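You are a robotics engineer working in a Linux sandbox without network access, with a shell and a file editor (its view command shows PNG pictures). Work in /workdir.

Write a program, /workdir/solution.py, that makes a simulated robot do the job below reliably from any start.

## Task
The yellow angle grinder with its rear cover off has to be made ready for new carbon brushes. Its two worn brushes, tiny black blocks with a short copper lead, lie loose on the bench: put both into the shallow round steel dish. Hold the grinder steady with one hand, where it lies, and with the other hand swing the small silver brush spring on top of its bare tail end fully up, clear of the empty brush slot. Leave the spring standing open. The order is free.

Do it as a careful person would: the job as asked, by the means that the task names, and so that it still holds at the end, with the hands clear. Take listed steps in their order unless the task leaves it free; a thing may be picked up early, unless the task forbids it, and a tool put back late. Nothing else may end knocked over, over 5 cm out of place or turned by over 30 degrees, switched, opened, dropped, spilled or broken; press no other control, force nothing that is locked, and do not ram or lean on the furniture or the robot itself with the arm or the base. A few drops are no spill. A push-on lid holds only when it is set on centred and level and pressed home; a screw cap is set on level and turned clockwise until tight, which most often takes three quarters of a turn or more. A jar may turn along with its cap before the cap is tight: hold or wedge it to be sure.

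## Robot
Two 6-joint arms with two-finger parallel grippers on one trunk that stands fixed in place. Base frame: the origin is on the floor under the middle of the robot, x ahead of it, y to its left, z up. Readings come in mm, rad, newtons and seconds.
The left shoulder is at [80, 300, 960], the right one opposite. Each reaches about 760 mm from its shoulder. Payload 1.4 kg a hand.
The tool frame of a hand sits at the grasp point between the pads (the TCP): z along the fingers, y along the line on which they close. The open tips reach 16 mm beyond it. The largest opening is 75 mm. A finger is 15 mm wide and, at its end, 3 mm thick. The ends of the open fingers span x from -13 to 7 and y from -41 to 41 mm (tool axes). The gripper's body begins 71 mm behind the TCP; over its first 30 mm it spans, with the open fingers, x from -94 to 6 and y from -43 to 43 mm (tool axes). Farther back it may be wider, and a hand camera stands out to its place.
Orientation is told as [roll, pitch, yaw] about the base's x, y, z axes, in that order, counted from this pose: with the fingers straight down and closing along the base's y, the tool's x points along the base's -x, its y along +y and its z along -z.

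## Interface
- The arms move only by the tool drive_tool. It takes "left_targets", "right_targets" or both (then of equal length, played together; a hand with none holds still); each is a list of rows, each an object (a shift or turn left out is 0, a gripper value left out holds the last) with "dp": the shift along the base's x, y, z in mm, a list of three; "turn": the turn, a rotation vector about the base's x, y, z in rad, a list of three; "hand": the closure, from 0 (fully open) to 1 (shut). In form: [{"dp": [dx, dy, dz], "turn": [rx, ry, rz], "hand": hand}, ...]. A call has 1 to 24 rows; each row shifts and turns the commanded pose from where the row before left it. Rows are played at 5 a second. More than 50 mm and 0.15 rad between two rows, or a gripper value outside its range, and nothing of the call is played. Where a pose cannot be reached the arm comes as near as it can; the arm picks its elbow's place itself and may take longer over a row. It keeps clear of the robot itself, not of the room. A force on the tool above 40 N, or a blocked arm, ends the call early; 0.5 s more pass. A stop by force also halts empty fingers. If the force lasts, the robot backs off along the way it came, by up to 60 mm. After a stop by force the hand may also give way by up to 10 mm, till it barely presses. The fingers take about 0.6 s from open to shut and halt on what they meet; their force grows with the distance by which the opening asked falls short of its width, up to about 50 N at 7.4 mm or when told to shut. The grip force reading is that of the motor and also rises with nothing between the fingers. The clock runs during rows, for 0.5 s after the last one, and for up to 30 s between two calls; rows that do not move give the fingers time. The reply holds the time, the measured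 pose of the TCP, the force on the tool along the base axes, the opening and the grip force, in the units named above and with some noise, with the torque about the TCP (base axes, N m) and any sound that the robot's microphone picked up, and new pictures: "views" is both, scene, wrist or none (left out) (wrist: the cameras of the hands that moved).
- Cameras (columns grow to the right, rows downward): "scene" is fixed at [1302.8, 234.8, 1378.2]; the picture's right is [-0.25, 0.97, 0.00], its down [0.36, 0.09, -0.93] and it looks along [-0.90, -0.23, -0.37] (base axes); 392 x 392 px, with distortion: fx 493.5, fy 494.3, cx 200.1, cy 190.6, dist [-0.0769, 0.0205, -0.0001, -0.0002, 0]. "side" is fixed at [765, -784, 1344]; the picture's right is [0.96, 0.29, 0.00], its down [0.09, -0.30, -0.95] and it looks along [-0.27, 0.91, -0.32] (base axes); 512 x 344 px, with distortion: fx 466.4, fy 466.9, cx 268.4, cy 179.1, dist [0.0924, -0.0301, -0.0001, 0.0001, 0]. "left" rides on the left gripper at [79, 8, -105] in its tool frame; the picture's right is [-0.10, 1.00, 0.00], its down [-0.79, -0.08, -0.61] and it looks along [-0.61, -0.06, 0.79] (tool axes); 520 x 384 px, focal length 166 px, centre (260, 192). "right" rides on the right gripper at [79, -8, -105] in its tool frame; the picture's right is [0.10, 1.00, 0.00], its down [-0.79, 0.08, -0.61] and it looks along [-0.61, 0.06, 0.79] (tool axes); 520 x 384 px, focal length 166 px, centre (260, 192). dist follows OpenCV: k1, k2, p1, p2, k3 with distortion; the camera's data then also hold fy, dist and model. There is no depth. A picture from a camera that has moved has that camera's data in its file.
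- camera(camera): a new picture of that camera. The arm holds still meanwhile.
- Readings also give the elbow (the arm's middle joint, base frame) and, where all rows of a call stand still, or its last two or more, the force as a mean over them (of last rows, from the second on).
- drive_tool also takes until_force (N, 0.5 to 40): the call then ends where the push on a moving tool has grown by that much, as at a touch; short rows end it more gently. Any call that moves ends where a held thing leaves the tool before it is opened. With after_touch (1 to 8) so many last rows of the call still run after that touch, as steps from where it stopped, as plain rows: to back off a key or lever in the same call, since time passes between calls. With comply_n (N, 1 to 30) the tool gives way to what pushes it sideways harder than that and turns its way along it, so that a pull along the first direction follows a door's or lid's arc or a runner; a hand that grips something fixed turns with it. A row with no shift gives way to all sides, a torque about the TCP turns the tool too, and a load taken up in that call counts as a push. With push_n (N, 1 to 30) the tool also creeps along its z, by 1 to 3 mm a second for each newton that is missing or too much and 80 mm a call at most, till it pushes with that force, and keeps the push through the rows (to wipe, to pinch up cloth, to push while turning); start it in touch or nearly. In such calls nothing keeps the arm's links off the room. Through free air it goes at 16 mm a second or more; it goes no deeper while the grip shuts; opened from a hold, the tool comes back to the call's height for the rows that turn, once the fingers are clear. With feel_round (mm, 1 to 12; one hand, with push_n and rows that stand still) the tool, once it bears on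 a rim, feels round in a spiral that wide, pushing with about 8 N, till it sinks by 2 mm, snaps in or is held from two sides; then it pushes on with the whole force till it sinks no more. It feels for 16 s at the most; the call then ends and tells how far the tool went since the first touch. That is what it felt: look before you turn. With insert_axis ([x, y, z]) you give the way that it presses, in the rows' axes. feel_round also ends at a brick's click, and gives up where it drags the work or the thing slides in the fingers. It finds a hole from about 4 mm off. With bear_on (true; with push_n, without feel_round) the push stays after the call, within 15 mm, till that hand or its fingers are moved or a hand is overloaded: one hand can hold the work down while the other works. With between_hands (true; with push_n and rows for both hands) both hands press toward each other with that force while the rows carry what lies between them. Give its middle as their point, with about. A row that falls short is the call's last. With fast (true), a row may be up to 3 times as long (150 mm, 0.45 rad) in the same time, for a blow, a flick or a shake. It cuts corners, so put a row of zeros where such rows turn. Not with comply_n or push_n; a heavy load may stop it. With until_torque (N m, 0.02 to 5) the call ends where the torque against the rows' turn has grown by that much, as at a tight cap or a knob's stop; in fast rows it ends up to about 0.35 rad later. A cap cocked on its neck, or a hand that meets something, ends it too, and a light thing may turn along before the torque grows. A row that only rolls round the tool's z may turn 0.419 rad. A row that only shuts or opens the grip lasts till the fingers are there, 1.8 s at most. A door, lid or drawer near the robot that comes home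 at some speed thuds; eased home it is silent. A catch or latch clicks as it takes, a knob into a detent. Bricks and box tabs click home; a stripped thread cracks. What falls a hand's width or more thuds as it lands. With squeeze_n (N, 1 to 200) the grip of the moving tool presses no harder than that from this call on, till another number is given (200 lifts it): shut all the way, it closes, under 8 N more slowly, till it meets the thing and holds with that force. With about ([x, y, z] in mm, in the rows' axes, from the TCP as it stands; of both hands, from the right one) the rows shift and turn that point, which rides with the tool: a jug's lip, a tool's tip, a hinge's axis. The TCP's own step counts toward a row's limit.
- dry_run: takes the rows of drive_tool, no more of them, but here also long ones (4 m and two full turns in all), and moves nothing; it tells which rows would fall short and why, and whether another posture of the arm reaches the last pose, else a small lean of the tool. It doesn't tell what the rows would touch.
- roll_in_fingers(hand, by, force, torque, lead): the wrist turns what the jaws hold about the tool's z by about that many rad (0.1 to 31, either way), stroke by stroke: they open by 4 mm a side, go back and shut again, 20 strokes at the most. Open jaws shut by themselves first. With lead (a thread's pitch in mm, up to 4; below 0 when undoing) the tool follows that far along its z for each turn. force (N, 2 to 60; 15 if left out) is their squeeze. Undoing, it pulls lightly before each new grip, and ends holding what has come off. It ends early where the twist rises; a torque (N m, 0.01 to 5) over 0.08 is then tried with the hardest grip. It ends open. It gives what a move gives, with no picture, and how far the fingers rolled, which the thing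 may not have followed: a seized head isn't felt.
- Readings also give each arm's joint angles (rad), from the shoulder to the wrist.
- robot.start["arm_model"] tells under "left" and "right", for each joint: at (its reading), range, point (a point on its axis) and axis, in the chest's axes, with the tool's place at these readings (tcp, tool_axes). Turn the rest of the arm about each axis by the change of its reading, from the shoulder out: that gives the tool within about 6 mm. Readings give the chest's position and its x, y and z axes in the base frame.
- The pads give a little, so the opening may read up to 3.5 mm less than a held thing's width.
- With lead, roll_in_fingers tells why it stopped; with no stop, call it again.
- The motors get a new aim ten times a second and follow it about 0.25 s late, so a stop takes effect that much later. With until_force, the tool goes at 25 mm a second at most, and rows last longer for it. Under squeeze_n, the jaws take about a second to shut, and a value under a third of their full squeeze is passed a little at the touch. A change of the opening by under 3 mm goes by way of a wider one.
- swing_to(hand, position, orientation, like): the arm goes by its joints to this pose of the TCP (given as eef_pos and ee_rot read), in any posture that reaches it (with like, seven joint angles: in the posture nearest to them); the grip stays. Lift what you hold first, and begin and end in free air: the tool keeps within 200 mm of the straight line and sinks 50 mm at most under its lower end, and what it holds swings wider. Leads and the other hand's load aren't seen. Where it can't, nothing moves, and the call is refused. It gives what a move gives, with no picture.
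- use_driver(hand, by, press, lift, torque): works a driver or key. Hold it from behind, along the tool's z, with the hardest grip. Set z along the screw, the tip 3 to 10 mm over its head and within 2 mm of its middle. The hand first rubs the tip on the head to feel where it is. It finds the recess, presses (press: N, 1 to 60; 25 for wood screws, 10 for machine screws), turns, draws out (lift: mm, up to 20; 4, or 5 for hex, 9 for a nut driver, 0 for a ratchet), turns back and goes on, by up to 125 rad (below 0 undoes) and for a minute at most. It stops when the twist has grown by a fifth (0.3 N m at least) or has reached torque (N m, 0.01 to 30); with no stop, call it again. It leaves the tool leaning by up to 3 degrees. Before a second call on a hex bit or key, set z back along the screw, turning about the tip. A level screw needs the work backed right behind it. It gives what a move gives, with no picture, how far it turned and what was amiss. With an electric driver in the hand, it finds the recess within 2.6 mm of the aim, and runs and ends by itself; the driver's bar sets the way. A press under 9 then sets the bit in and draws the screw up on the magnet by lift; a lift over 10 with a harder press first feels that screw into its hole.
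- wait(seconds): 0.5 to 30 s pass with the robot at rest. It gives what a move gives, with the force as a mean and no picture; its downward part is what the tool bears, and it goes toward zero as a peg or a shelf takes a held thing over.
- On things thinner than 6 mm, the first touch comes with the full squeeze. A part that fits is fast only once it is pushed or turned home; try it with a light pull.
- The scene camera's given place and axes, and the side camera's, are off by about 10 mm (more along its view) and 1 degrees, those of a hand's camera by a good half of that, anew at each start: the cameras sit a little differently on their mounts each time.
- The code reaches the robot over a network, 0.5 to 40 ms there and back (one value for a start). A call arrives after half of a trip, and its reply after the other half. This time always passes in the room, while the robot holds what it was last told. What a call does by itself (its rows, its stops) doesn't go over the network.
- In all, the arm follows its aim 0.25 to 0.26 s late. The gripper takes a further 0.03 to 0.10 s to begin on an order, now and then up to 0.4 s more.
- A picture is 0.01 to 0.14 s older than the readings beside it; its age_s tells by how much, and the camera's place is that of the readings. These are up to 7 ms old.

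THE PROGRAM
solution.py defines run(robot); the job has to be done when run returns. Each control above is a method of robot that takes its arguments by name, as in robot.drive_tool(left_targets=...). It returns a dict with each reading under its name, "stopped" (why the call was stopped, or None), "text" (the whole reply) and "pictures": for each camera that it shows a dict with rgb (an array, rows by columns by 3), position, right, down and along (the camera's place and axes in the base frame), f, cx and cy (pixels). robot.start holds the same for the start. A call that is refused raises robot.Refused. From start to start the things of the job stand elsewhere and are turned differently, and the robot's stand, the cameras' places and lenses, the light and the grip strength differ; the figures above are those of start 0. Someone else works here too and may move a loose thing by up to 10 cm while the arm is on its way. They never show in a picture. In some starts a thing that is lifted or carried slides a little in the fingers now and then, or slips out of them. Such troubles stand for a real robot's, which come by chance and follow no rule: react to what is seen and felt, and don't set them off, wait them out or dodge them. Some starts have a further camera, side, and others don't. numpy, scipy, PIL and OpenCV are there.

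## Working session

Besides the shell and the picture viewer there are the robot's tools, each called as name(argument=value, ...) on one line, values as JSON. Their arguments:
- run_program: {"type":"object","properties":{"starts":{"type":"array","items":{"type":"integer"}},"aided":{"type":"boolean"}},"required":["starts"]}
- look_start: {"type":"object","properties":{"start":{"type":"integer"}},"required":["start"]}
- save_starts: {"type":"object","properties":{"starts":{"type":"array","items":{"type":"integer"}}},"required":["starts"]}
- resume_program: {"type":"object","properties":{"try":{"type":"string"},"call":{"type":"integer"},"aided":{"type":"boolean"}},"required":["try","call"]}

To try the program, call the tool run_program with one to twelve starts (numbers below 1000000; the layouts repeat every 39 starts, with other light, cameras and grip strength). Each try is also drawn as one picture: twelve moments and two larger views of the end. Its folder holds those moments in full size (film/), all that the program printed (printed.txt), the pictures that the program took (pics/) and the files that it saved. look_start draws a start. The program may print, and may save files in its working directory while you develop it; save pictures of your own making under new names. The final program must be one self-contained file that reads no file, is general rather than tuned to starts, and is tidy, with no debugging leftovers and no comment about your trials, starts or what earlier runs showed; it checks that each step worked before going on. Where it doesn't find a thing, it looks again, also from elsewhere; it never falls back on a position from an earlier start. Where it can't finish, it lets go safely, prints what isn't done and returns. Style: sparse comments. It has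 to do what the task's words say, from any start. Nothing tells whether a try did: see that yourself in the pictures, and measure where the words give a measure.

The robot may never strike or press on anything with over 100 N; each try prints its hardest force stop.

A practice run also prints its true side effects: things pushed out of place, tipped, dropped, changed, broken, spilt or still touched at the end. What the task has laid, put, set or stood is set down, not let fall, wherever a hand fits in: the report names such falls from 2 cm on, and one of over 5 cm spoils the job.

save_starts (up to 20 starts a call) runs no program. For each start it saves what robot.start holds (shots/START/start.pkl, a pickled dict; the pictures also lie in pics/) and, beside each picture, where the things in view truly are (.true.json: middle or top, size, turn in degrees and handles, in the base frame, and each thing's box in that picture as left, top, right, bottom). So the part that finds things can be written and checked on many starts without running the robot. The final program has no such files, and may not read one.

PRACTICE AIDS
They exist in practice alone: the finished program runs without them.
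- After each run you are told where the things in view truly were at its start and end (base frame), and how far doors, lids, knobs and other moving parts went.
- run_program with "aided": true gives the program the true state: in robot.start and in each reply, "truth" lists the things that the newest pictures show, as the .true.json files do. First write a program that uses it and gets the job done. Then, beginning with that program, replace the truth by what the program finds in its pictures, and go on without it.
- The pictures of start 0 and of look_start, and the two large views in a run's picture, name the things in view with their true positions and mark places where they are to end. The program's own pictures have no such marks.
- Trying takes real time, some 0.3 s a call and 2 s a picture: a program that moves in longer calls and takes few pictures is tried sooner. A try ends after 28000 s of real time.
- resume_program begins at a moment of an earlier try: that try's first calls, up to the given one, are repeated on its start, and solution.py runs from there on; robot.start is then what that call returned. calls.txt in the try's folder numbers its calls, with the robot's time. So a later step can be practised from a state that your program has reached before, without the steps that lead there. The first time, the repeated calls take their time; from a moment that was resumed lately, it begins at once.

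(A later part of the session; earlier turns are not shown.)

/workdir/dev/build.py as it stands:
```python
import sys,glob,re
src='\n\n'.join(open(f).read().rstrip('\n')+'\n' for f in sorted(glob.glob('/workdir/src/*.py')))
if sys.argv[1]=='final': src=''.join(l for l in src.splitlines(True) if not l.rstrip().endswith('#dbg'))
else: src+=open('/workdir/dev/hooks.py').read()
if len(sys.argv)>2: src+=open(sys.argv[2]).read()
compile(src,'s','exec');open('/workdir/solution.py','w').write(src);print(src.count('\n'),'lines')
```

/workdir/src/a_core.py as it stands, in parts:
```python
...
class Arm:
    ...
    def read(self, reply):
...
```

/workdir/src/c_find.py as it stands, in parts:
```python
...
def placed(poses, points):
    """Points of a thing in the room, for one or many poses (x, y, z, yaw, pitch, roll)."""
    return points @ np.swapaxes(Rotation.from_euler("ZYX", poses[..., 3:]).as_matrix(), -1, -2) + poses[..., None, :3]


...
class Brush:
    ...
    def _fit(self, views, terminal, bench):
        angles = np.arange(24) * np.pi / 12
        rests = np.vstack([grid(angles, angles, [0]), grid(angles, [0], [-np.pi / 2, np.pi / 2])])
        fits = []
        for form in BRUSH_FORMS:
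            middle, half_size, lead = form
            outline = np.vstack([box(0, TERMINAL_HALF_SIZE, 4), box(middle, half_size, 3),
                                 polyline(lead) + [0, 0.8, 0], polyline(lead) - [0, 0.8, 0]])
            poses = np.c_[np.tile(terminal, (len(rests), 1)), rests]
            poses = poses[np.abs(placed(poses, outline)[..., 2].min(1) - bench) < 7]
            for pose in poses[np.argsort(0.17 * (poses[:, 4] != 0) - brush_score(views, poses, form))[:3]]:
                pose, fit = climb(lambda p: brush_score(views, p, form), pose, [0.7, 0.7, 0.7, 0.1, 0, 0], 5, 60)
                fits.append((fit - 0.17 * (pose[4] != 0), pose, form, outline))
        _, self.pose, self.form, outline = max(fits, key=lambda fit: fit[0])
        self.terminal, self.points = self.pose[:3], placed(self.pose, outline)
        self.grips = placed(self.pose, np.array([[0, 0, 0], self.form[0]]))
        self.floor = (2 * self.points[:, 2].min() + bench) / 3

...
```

```bash
cd /workdir; cat src/f_brush.py src/g_spring.py; cat dev/hooks.py dev/o.py
```

```text
# --------------------------------------------------------------- the brushes

def hover_point(target, rotation):
    return target - 20 * rotation[..., 2] + 14 * UP


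def pinch_risk(brush, position, rotation, opening):
    """Roughly the chance that a pinch fails, for many tool poses and openings."""
    def in_tool(points):
        x, y, z = np.moveaxis((points - position[:, None]) @ rotation, -1, 0)
        slanted = np.interp(z, [-20, 0, 13, TIP_END], [33, 13, 7, TIP_HALF_WIDTH])
        return np.min([TIP_END - z, 6.7 - x, 0.9 * (x + slanted)], 0), np.abs(y), z

    half, tilt = opening[:, None] / 2, np.abs(rotation[:, 2, 1:2])
    # The terminal or the block has to lie well between the pads; a tilted hand gets at nothing that is low.
    depth, aside, _ = in_tool(brush.grips)
    low = np.interp(brush.grips[:, 2] - brush.floor, [2.5, 9], [1.6, 0.05])
    risk = (0.11 * np.logaddexp(0, 2 - depth) + 0.003 * aside ** 2 + low * tilt ** 2).min(1)

    depth, aside, z = in_tool(brush.points)
    struck = (np.min([aside - half, half + 4 - aside, depth], 0) / 4 + 0.75).clip(0, 1)
    risk += 0.035 * (struck ** 2 * (TIP_END + 1 - z).clip(0, 6)).max(1)

    depth, aside, _ = in_tool(brush.others[::2])
    risk += 0.25 * np.log1p(((np.minimum(depth, half + 4 - aside) / 2 + 0.75).clip(0, 1).sum(1) / 15) ** 2)

    corners = np.abs(rotation[:, 2, 0]) * TIP_HALF_WIDTH + tilt[:, 0] * (opening / 2 + FINGERTIP_THICKNESS)
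    lowest = position[:, 2] + rotation[:, 2, 2] * (TIP_END - 0.5) - corners - brush.floor
    return risk + 0.02 * np.logaddexp(0, -lowest) ** 3


def plan_pinch(rig, arm, brush):
    """Where the pinch point goes, the tool's axes, and the opening to approach with."""
    def unpack(plans):
        return plans[:, :3], attitude(*plans[:, 3:6].T), plans[:, 6].clip(*PINCH_OPENINGS)

    def cost(plans):
        target, rotation, opening = unpack(plans)
        position = target - rotation @ PINCH_POINT
        hover = hover_point(position, rotation)
        strain = np.maximum(*(rig.strain(arm, p, rotation, PINCH_OPENINGS[1], 18, 16) for p in (position, hover)))
        hidden = ~rig.room.in_sight(brush.terminal, hover + rotation @ arm.lens()[0])
        return pinch_risk(brush, position, rotation, opening) + 0.1 * strain + 0.3 * hidden

    count, rng = 100000, rig.rng
    plans = np.c_[brush.grips[rng.integers(0, 2, count)] + rng.normal(0, 2, (count, 3)),
                  rig.angles(arm, brush.terminal, count), rng.uniform(*PINCH_OPENINGS, count)]
    target, rotation, _ = unpack(plans)
    position = target - rotation @ PINCH_POINT
    spheres = hand_spheres(arm, 0)[FINGER_SPHERES:]
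    gap = (position[:, 2:] + rotation[:, 2] @ spheres[:, :3].T - spheres[:, 3]).min(1) - brush.floor
    plans = plans[np.argsort(-np.min([arm.inverse(position, rotation)[1], gap / 200, np.full(count, 0.05)], 0), kind="stable")[:6000]]
    for k in range(9):
        costs = cost(plans)
        best = plans[np.argsort(costs)[:max(80 - 10 * k, 10)]]
        steps = np.array([1.5, 1.5, 1.5, 0.12, 0.08, 0.15, 2.5]) * 0.75 ** k
        plans = np.vstack([best, best[np.arange(1200) % len(best)] + rng.normal(size=(1200, 7)) * steps])
    if costs.min() > 0.1 * BARRED:
        raise Failure("a brush is out of reach")
    target, rotation, opening = (part[0] for part in unpack(best))
    position = target - rotation @ PINCH_POINT  #dbg
    print("pinch cost %.2f lean %.2f tilt %.2f open %.0f bend %.2f" % (costs.min(), best[0, 4], rotation[2, 1], opening, arm.inverse(position, rotation)[0][2]),  #dbg
          "gap %.1f" % np.minimum(*rig.clearances(arm, position, rotation, 15))[FINGER_SPHERES:].min(), (brush.terminal - target) @ rotation, "others", len(brush.others))  #dbg
    return target, rotation, opening


def pick_brush(rig, arm, brush):
    """Pinch the brush and lift it; return the pose of the pinch, or None if nothing is held."""
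    planned, rotation, opening = plan_pinch(rig, arm, brush)
    back, offset = -rotation[:, 2], rotation @ PINCH_POINT
    hover = hover_point(planned, rotation)
    if not rig.travel(arm, arm.inverse(hover - offset, rotation)[0], opening=opening):
        return None
    shift, clarity = brush.sight(rig.look(arm))
    print("sight", shift, "%.2f" % clarity, end=" ")  #dbg
    if clarity < 0.7:
        return None
    target = planned + shift
    held = False
    if rig.glide(arm, target + 14 * back - offset, rotation, step=4) and rig.settle(arm, target + 12 * back, PINCH_POINT, 1.5) < 5:
        shift, clarity = brush.sight(rig.look(arm))
        print(shift, "%.2f" % clarity, end=" ")  #dbg
        if clarity > 0.7:
            target = (target + planned + shift) / 2
        if rig.glide(arm, target - offset, rotation, step=3) and rig.settle(arm, target, PINCH_POINT, 1.2) < 5:
            print((arm.locate(PINCH_POINT) - target) @ rotation, end=" ")  #dbg
            rig.drive(arm, [], opening=0, rest=7, squeeze_n=15)
            print("shut", arm.opening, end=" ")  #dbg
            held = holds_brush(arm)
            if not held:
                rig.drive(arm, [], opening=opening, rest=4)
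    rig.glide(arm, hover + 8 * UP - offset, rotation, step=5)
    print("lifted", arm.opening)  #dbg
    return (target, rotation) if held and holds_brush(arm) else None


def holds_brush(arm):
    return 1.2 < arm.opening < RELEASE_OPENING + 3


def plan_release(rig, arm, taken):
    """A place just over the dish's floor, apart from the taken ones, and tool axes that reach it."""
    room, count = rig.room, 60000
    radius, bearing, extra = rig.rng.uniform([0, 0, -25], [40, 2 * np.pi, 25], (count, 3)).T
    target = np.r_[room.dish[:2], room.bench] + radius[:, None] * heading(bearing) + np.outer(RELEASE_HEIGHT + extra.clip(0), UP)
    rotation = attitude(*rig.angles(arm, room.dish, count).T)
    cost = rig.strain(arm, target - rotation @ PINCH_POINT, rotation, RELEASE_OPENING, 0, 10)
    cost += 0.2 * (radius / 36) ** 2 + (extra.clip(0) / 12) ** 2 + 0.03 * np.linalg.norm(rotation - arm.pose()[1], axis=(1, 2)) ** 2
    for offset in taken:
        cost += (1 - np.linalg.norm((target - room.dish - offset)[:, :2], axis=1) / 35).clip(0) ** 2 * 3
    if cost.min() > BARRED:
        raise Failure("the dish is out of reach")
    k = cost.argmin()
    position = target - rotation @ PINCH_POINT  #dbg
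    print("release cost %.2f lean %.2f tilt %.2f bend %.2f" % (cost[k], np.arccos(-rotation[k, 2, 2]), rotation[k, 2, 1], arm.inverse(position[k], rotation[k])[0][2]),  #dbg
          "gap %.1f" % rig.clearances(arm, position[k], rotation[k], RELEASE_OPENING)[0].min(), target[k] - room.dish+[0,0,room.dish[2]-room.bench])  #dbg
    return target[k], rotation[k]


def track_dish(room, views, doubt, reach=130):
    """Follow the dish if it shows farther from its place than these pictures can err; return whether it shows."""
    dish, fit = find_dish(views, Area(room.dish - reach, room.dish + reach, 2), room.bench)
    print("dish", dish - room.dish if fit > 0.3 else "", "%.2f" % fit, end=" ")  #dbg
    if fit > 0.35 and np.hypot(*(dish - room.dish)[:2]) > doubt:
        room.dish = dish
    return fit > 0.3


def inspect_dish(rig, arm):
    room = rig.room
    for distances, extent, reach in (((120, 300), 60, 130), ((200, 380), 120, 200), ((200, 380), 120, 400)):
        views = rig.inspect(arm, np.r_[room.dish[:2], room.bench + DISH_FLOOR], 3, distances, extent, steepness=0.8)
        if len(views) > 1 and track_dish(room, views, 3, reach):
            return views
    raise Failure("the dish is not to be seen")


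def set_down(rig, arm, target, rotation):
    """Lower the pinched brush from above onto the target and let go of it."""
    position = target - rotation @ PINCH_POINT
    above = arm.raised(arm.inverse(position, rotation)[0], 0.1)
    rig.glide(arm, position + 8 * UP, rotation)
    rig.glide(arm, position, rotation, step=4)
    rig.settle(arm, target, PINCH_POINT, 2.5)
    print("down", arm.locate(PINCH_POINT) - target, arm.opening)  #dbg
    rig.drive(arm, [], opening=max(RELEASE_OPENING, arm.opening + 5), rest=4)
    rig.glide(arm, position + 15 * UP, rotation, step=5, opening=RELEASE_OPENING + 9)
    rig.sweep(arm, above, step=10)


def carry_to_dish(rig, arm, taken):
    """Set the pinched brush down in the dish; return False if it is lost on the way."""
    room = rig.room
    for doubt in (8, 12, 16, 20):
        dish = room.dish
        target, rotation = plan_release(rig, arm, taken)
        arrived = rig.travel(arm, arm.raised(arm.inverse(target - rotation @ PINCH_POINT, rotation)[0], 0.1))
        if not holds_brush(arm):
            return False
        if arrived and track_dish(room, [rig.look(arm)], doubt) and room.dish is dish:
            set_down(rig, arm, target, rotation)
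            taken.append(target - dish)
            return True
        inspect_dish(rig, arm)
    raise Failure("the hand does not get over the dish")


class Search:
    """Leads to brushes on the bench: spots to look at closely, and regions to look over for such spots."""

    def __init__(self, rig):
        self.rig, self.leads, self.refuted, self.looks = rig, [], [], 0
        (x0, y0), (x1, y1) = WORKSPACE
        for arm, corners in ((rig.right, ((x0, y0), (x1, 100))), (rig.left, ((x0, -100), (x1, y1)))):
            self.add_spots([view for view in rig.survey.views if view.arm is arm], Area(*corners, 1.25))
        for place in grid(np.arange(x0 + 120, x1 - 100, 170), np.arange(y0 + 120, y1, 170), [rig.room.bench]):
            if rig.room.on_bench(place):
                self.leads.append((0.2 - np.linalg.norm(place - rig.room.dish) / 8000, place, True))

    def add_spots(self, views, area):
        room = self.rig.room
        for score, terminal in find_brushes(views, area, room.bench, 10):
            score *= 1 if room.on_bench(terminal) else 0.4
            score *= 1 if room.gaps(np.r_[terminal[:2], room.bench + 12][None])[0] > 4 else 0.6
            score *= 0.5 ** sum(np.linalg.norm(terminal - places, axis=1).min() < 15 for places in self.refuted)
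            known = [k for k, (_, place, wide) in enumerate(self.leads) if not wide and np.linalg.norm(terminal - place) < 15]
            if known:
                score = max(score, self.leads.pop(known[0])[0])
            if score > 0.15 and np.hypot(*(terminal - room.dish)[:2]) > DISH_RADIUS - 10:
                self.leads.append((score, terminal, False))

    def follow(self, place, wide):
        """Look here before anywhere else."""
        self.leads.append((1, np.r_[place[:2], self.rig.room.bench], wide))

    def next_brush(self):
        """The arm to use, and the brush."""
        rig, room = self.rig, self.rig.room
        while self.leads and self.looks < 40:
            self.looks += 1
            self.leads.sort(key=lambda lead: lead[0])
            promise, place, wide = self.leads.pop()
            arm = rig.take_arm(lambda a: max(a.reach(place), a.reach(room.dish) - 45))
            views = rig.inspect(arm, place, *((4, (150, 320), 100, 0.8) if wide else (3, (80, 260), 30)))
            print("\nlead %.2f" % promise, place.round(), wide, arm.name, len(views), end=" ")  #dbg
            if len(views) < 2:
                continue
            track_dish(room, views, 18)
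            if wide:
                self.add_spots(views, Area(place - 170, place + 170, 1))
                continue
            brush = Brush(views, place, room.bench)
            if brush.brass > 0.16 and 0.08 < brush.likeness < 0.34:
                views += rig.inspect(arm, brush.terminal, 2, (80, 260), 30)
                brush = Brush(views, place, room.bench)
            print("close %.2f" % brush.likeness, brush.terminal - place, "wu"[brush.form[1][2] > 3], np.degrees(brush.pose[3:]).round())  #dbg
            KEEP(views, place, brush.likeness, brush.terminal)  #dbg
            if brush.likeness > 0.22:
                if np.hypot(*(brush.terminal - place)[:2]) > 12:
                    self.leads.append((promise / 2, place, False))
                return arm, brush
            self.refuted.append((place, brush.terminal))
            if promise == 1 or promise > 0.27 and brush.brass < 0.2:
                self.leads.append((0.26, place, True))
        raise Failure("no further brush is to be seen")


def stow_brushes(rig):
    search, taken, carried, stowed = Search(rig), [], 0, 0
    for _ in range(10):
        arm, brush = search.next_brush()
        pinch = pick_brush(rig, arm, brush)
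        if pinch is None:
            search.follow(brush.terminal, False)
            continue
        carried += 1
        try:
            carry_to_dish(rig, arm, taken)
        finally:
            if holds_brush(arm) and rig.travel(arm, arm.raised(arm.inverse(pinch[0] - pinch[1] @ PINCH_POINT, pinch[1])[0], 0.1)):
                set_down(rig, arm, *pinch)
        last = arm.locate(PINCH_POINT)
        for _ in range(2):
            count = count_terminals(inspect_dish(rig, arm), rig.room.dish, rig.room.bench)
            if count > stowed:
                break
        else:
            search.follow(last, True)
        stowed = min(count, carried)
        if stowed >= 2:
            return
    raise Failure("a brush cannot be picked up")
# ---------------------------------------------------------------- the spring

def plan_hold(rig, arm, grinder):
    """A pose of the open hand astride the gear head, with its camera toward the tail."""
    along, about = grid(np.arange(0, 0.75, 0.05), np.arange(-0.6, 0.61, 0.03)).T
    tilt = Rotation.from_euler("YX", np.c_[about, -along]).as_matrix()
    rotation = grinder_axes(grinder[3]) @ tilt @ attitude(np.pi / 2, 0)
    position = np.broadcast_to(on_grinder(grinder, [HEAD_GRIP])[0], (len(along), 3))
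    margin = np.minimum(arm.inverse(position, rotation)[1], arm.inverse(position - 45 * rotation[..., 2], rotation)[1])
    gaps = np.minimum(*rig.clearances(arm, position, rotation, MAX_OPENING))[:, FINGER_SPHERES:].min(1)
    cost = np.abs(about) + 0.3 * np.abs(along - 0.4) - 2 * np.minimum(margin, 0.1)
    cost[(margin < 0.02) | (gaps < 8)] = np.inf
    if np.isinf(cost.min()):
        raise Failure("the gear head is out of reach")
    return position[0], rotation[cost.argmin()]


def sight_grinder(rig, arm):
    """The grinder's pose as this arm sees its body; it is sought anew if it is not where it was."""
    room = rig.room
    for distances, extent in (((110, 260), 55), ((200, 380), 120)):
        views = rig.inspect(arm, on_grinder(room.grinder, [[-5, 80, 0]])[0], 3, distances, extent, steepness=0.9)
        if len(views) < 2:
            continue
        pose, fit = climb(lambda poses: body_score(views, poses, 2.5), room.grinder, [4, 4, 1, 0.04])
        print("body", pose - room.grinder, "%.2f" % fit)  #dbg
        if fit > 0.35 and np.linalg.norm(pose - room.grinder) < 12:
            return pose
        pose, fit = find_grinder(views, Area(room.grinder - 280, room.grinder + 280, 5), room.bench)
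        print("body anew", pose - room.grinder, "%.2f" % fit)  #dbg
        if fit > 0.35:
            room.grinder = pose
            return pose
    raise Failure("the grinder is not to be seen")


def hold_grinder(rig, arm):
    """Grip the gear head where it lies."""
    for _ in range(3):
        rig.drive(arm, [], opening=MAX_OPENING, rest=3)
        grinder = sight_grinder(rig, arm)
        position, rotation = plan_hold(rig, arm, grinder)
        above = position - 50 * rotation[:, 2]
        if not rig.travel(arm, arm.inverse(above, rotation)[0]):
            continue
        rig.settle(arm, above, np.zeros(3), 1.5)
        fit = body_score([rig.look(arm)], grinder[None], 6)[0]
        print("above %.2f" % fit, end=" ")  #dbg
        if fit < 0.15:
            continue
        if rig.glide(arm, position, rotation) and rig.settle(arm, position, np.zeros(3), 2) < 8:
            rig.drive(arm, [], opening=0, rest=7, squeeze_n=20)
            print("hold", arm.pose()[0] - position, arm.force, arm.opening, rig.reply[arm.name + "_finger_force"])  #dbg
            if holds_grinder(arm):
                return
        let_go(rig, arm)
    raise Failure("the gear head cannot be gripped")


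def holds_grinder(arm):
    return 40 < arm.opening < MAX_OPENING - 4


def let_go(rig, arm):
    rig.drive(arm, [], opening=MAX_OPENING, rest=5)
    position, rotation = arm.pose()
    rig.glide(arm, position - 50 * rotation[:, 2], rotation)


def plan_push(rig, arm, grinder):
    """Tool axes that lay one fingertip's edge flat across the spring's way, and the middle of that edge."""
    bearing, lean, side = grid(np.arange(0.2, 0.7, 0.05), np.arange(0.1, 1.2, 0.05), [-1, 1]).T
    rotation = grinder_axes(grinder[3]) @ attitude(bearing, lean, side * np.pi / 2) @ turn([0, 0.09, 0])
    edge = np.outer(side, [0, -PUSH_OPENING / 2, 0]) + [0, 0, 14.8]
    cost = lean + 1.5 * bearing
    for point in on_grinder(grinder, [[-12, -10, 15], [12, -9, 0]]):
        position = point - np.einsum("nij,nj->ni", rotation, edge)
        q, margin = arm.inverse(position, rotation)
        gaps = np.minimum(*rig.clearances(arm, position, rotation, PUSH_OPENING))[:, FINGER_SPHERES:].min(1)
        cost[(margin < 0.04) | (q[:, 2] < 0.7) | (gaps < 6)] = np.inf
    if np.isinf(cost.min()):
        raise Failure("the spring is out of reach")
    print("push %.2f %.2f" % (bearing[cost.argmin()], lean[cost.argmin()]), side[cost.argmin()], gaps[cost.argmin()].round(), end=" ")  #dbg
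    return rotation[cost.argmin()], edge[cost.argmin()]


def push_spring(rig, arm, angle, height, beyond):
    """Sweep a fingertip over the brush holder at this height, against the spring's tab."""
    room = rig.room
    rotation, edge = plan_push(rig, arm, room.grinder)

    def at(*point):
        return on_grinder(room.grinder, [point])[0]

    def approach(*point, **options):
        rig.glide(arm, at(*point) - rotation @ edge, rotation, **options)

    if not rig.travel(arm, arm.inverse(at(-10, -24, 22) - rotation @ edge, rotation)[0], opening=PUSH_OPENING):
        return False
    view = rig.look(arm)
    pose, fit = climb(lambda poses: tail_score([view], poses, TAIL_PATCHES), room.grinder, [2, 2, 0, 0], 7, 200)
    print("sight", pose - room.grinder, "%.2f" % fit, end=" ")  #dbg
    if fit < 0.55:
        return False
    room.grinder = pose

    level = height + FINGERTIP_THICKNESS * abs(rotation[2, 1])
    start, end = SPRING_LENGTH * np.cos(SPRING_SHUT + angle) - 4.5, PUSH_END + beyond
    approach(start, -10, 14)
    approach(start, -10, level + 1, step=4)
    rig.settle(arm, at(start, -10, level), edge)
    print("level %.1f" % level, end=" ")  #dbg
    farthest, stalled = -np.inf, 0
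    for _ in range(60):
        x, y, z = (arm.locate(edge) - room.grinder[:3]) @ grinder_axes(room.grinder[3])
        TRACE('%.1f,%.1f,%.1f' % (x, y, z))  #dbg
        if x > end or stalled > 3:
            break
        ahead = 0 if abs(z - level) > 1.2 else min(2, end + 1 - x)
        farthest, stalled = (x, 0) if x > farthest + 0.4 else (farthest, stalled + (ahead > 0))
        if not rig.nudge(arm, at(x + ahead, np.interp(x, [0, 6], [-9.7, -8.5]), level) - arm.locate(edge), edge):
            break
    print("end %.1f,%.1f,%.1f after" % (x, y, z), _)  #dbg
    approach(x - 1, y, 30)
    return True


def watch_spring(rig, arm):
    """Place the grinder by close looks at its tail; return the spring's angle, or 0 if that is unclear."""
    room = rig.room
    for doubt in (4, 6, 9):
        views = rig.inspect(arm, on_grinder(room.grinder, [[-4, -8, 0]])[0], 3, (60, 200), 25, bias=(0, -0.4, 0.3))
        if len(views) > 1:
            pose, fit = fit_tail(views, room.grinder, doubt)
            print("watch", pose - room.grinder, "%.2f" % fit, "%.0f %.2f" % tuple(np.array(spring_angle(views, pose)) * [57.3, 1]))  #dbg
            KEEP(views, pose, fit)  #dbg
            if fit > 0.7:
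                room.grinder = pose
                angle, clarity = spring_angle(views, pose)
                return angle if clarity > 0.2 else 0
        room.grinder = sight_grinder(rig, arm)
    raise Failure("the brush holder is not to be seen")


def swing_spring(rig, arm, holder):
    """Push from high up first, since a finger too low would catch on the holder."""
    angle, height, beyond = 0, 0.8, 0.0
    for _ in range(8):
        if not holds_grinder(holder):
            return
        pushed = push_spring(rig, arm, angle if angle > 0.3 else 0, height, beyond)
        before, angle = angle, watch_spring(rig, arm)
        if pushed and angle > SPRING_OPEN:
            return
        if pushed and angle - before < 0.3:
            height = max(height - 1.2, -3)
        elif pushed:
            height, beyond = height - 0.6, beyond + 1


def open_spring(rig):
    head = on_grinder(rig.room.grinder, [HEAD_GRIP])[0]
    arm = rig.take_arm(lambda a: a.reach(rig.room.grinder[:3]) - a.reach(head))
    holder = rig.other(arm)
    watch_spring(rig, arm)
    for _ in range(2):
        rig.park(arm)
        hold_grinder(rig, holder)
        MARK("held")  #dbg
        try:
            swing_spring(rig, arm, holder)
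        finally:
            let_go(rig, holder)
        rig.park(holder)
        if watch_spring(rig, arm) > SPRING_OPEN:
            return
    raise Failure("it does not follow the finger")


# ---- development hooks
import pickle as _pk, copy as _copy
np.set_printoptions(precision=1, suppress=True, linewidth=200)
class _Rec:
    def __init__(s, robot):
        s.r = robot; s.start = robot.start; s.Refused = robot.Refused; s.log = [robot.start]; s.calls = [None]
    def __getattr__(s, n):
        f = getattr(s.r, n)
        def g(**kw):
            r = f(**kw); s.log.append(r); s.calls.append((n, kw))
            if r["stopped"] or "out of reach" in r["text"]: print("[call %d: %s]" % (len(s.log) - 1, r["stopped"] or "reach"), end=" ")
            return r
        return g
_D = {"keep": [], "trace": []}
def _plain(o):
    if isinstance(o, (Arm, View, Area, Survey, Room, Rig)):
        if id(o) not in _D["memo"]:
            d = _D["memo"][id(o)] = {"__class__": type(o).__name__}
            d.update({k: _plain(v) for k, v in o.__dict__.items() if k not in ("robot", "sift", "yellow", "contrast", "foreign", "light", "reply")})
        return _D["memo"][id(o)]
    if type(o) in (list, tuple): return type(o)(_plain(x) for x in o)
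    return o
def _dump(o, name):
    _D["memo"] = {}
    _pk.dump(_plain(o), open(name, "wb"))
def KEEP(*a): _D["keep"].append(a)
def TRACE(t): _D["trace"].append("%d:%s" % (len(_D["rig"].robot.log) - 1, t))
def MARK(name, rig=None):
    if rig: _D["rig"] = rig; return
    print("<%s call %d>" % (name, len(_D["rig"].robot.log) - 1))
    if name != "withdraw" and name != "open_spring": _dump(_D["rig"], name + ".pkl")
def _finish(rec):
    _dump([_D["rig"], _D["keep"], _D["trace"]], "end.pkl")
    _pk.dump(([{k: v for k, v in r.items() if k != "pictures"} for r in rec.log], rec.calls), open("log.pkl", "wb"))
_run = run
def run(robot):
    rec = _Rec(robot)
    try: _run(rec)
    finally: _finish(rec)
def _load(name, robot=None):
    memo = {}
    def back(o):
        if isinstance(o, dict) and "__class__" in o:
            if id(o) not in memo:
                x = memo[id(o)] = object.__new__(globals()[o["__class__"]])
                x.__dict__.update({k: back(v) for k, v in o.items() if k != "__class__"})
                if isinstance(x, View): x.light = np.log(x.rgb.astype(np.float32).mean(2) + 10)
                if isinstance(x, Survey): x.sift = Survey(x.arms).sift
                if isinstance(x, Rig): x.robot = robot; _D["rig"] = x
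            return memo[id(o)]
        if type(o) in (list, tuple): return type(o)(back(x) for x in o)
        return o
    return back(_pk.load(open(name, "rb")))
import sys,glob,pickle,time,json
src='\n\n'.join(open(f).read() for f in sorted(glob.glob('/workdir/src/*.py')))+open('/workdir/dev/hooks.py').read()
exec(compile(src,'sol','exec'))
load=lambda run,name='end':_load(glob.glob('/workdir/runs/%s*/%s.pkl'%(run,name))[0])
def logs(run): return pickle.load(open(glob.glob('/workdir/runs/%s*/log.pkl'%run)[0],'rb'))
def crop(v,c,half=150,n=700,gamma=.7):
    z=unit(c-v.position);x=unit(np.cross(z,UP));y=np.cross(z,x);t=np.linspace(-half,half,n)
    im=cv2.remap(v.rgb,v.project(c+t[None,:,None]*x+t[:,None,None]*y).astype(np.float32),None,cv2.INTER_CUBIC)[:,:,::-1]
    def pr(Q):
        d=Q-v.position;d=d/(d@z)[:,None]*np.linalg.norm(c-v.position);return (np.c_[d@x,d@y]+half)/(2*half)*n
    return (255*(im/255)**gamma).astype(np.uint8),pr
def sheet(ims,w,name='m1.png'):
    ims=ims+[ims[0]*0]*(-len(ims)%w);cv2.imwrite('/workdir/dev/'+name,np.vstack([np.hstack(ims[k:k+w]) for k in range(0,len(ims),w)]))
def truths(s):
    T={}
    for f in glob.glob('/workdir/shots/%d/pics/*.true.json'%(s%39)):
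        d=json.load(open(f));d=d if isinstance(d,list) else d.get('things',d)
        for t in d: T[t['name']]=t
    return T
```

```bash
cd /workdir; python - <<'E'
p='src/c_find.py';s=open(p).read()
s=s.replace("""            poses = poses[np.abs(placed(poses, outline)[..., 2].min(1) - bench) < 7]
""","""            afloat = np.abs(placed(poses, outline)[..., 2].min(1) - bench)
            poses = poses[afloat <= max(7, afloat.min())]
""")
open(p,'w').write(s)
E
python dev/build.py dev
```

```text
1598 lines
```

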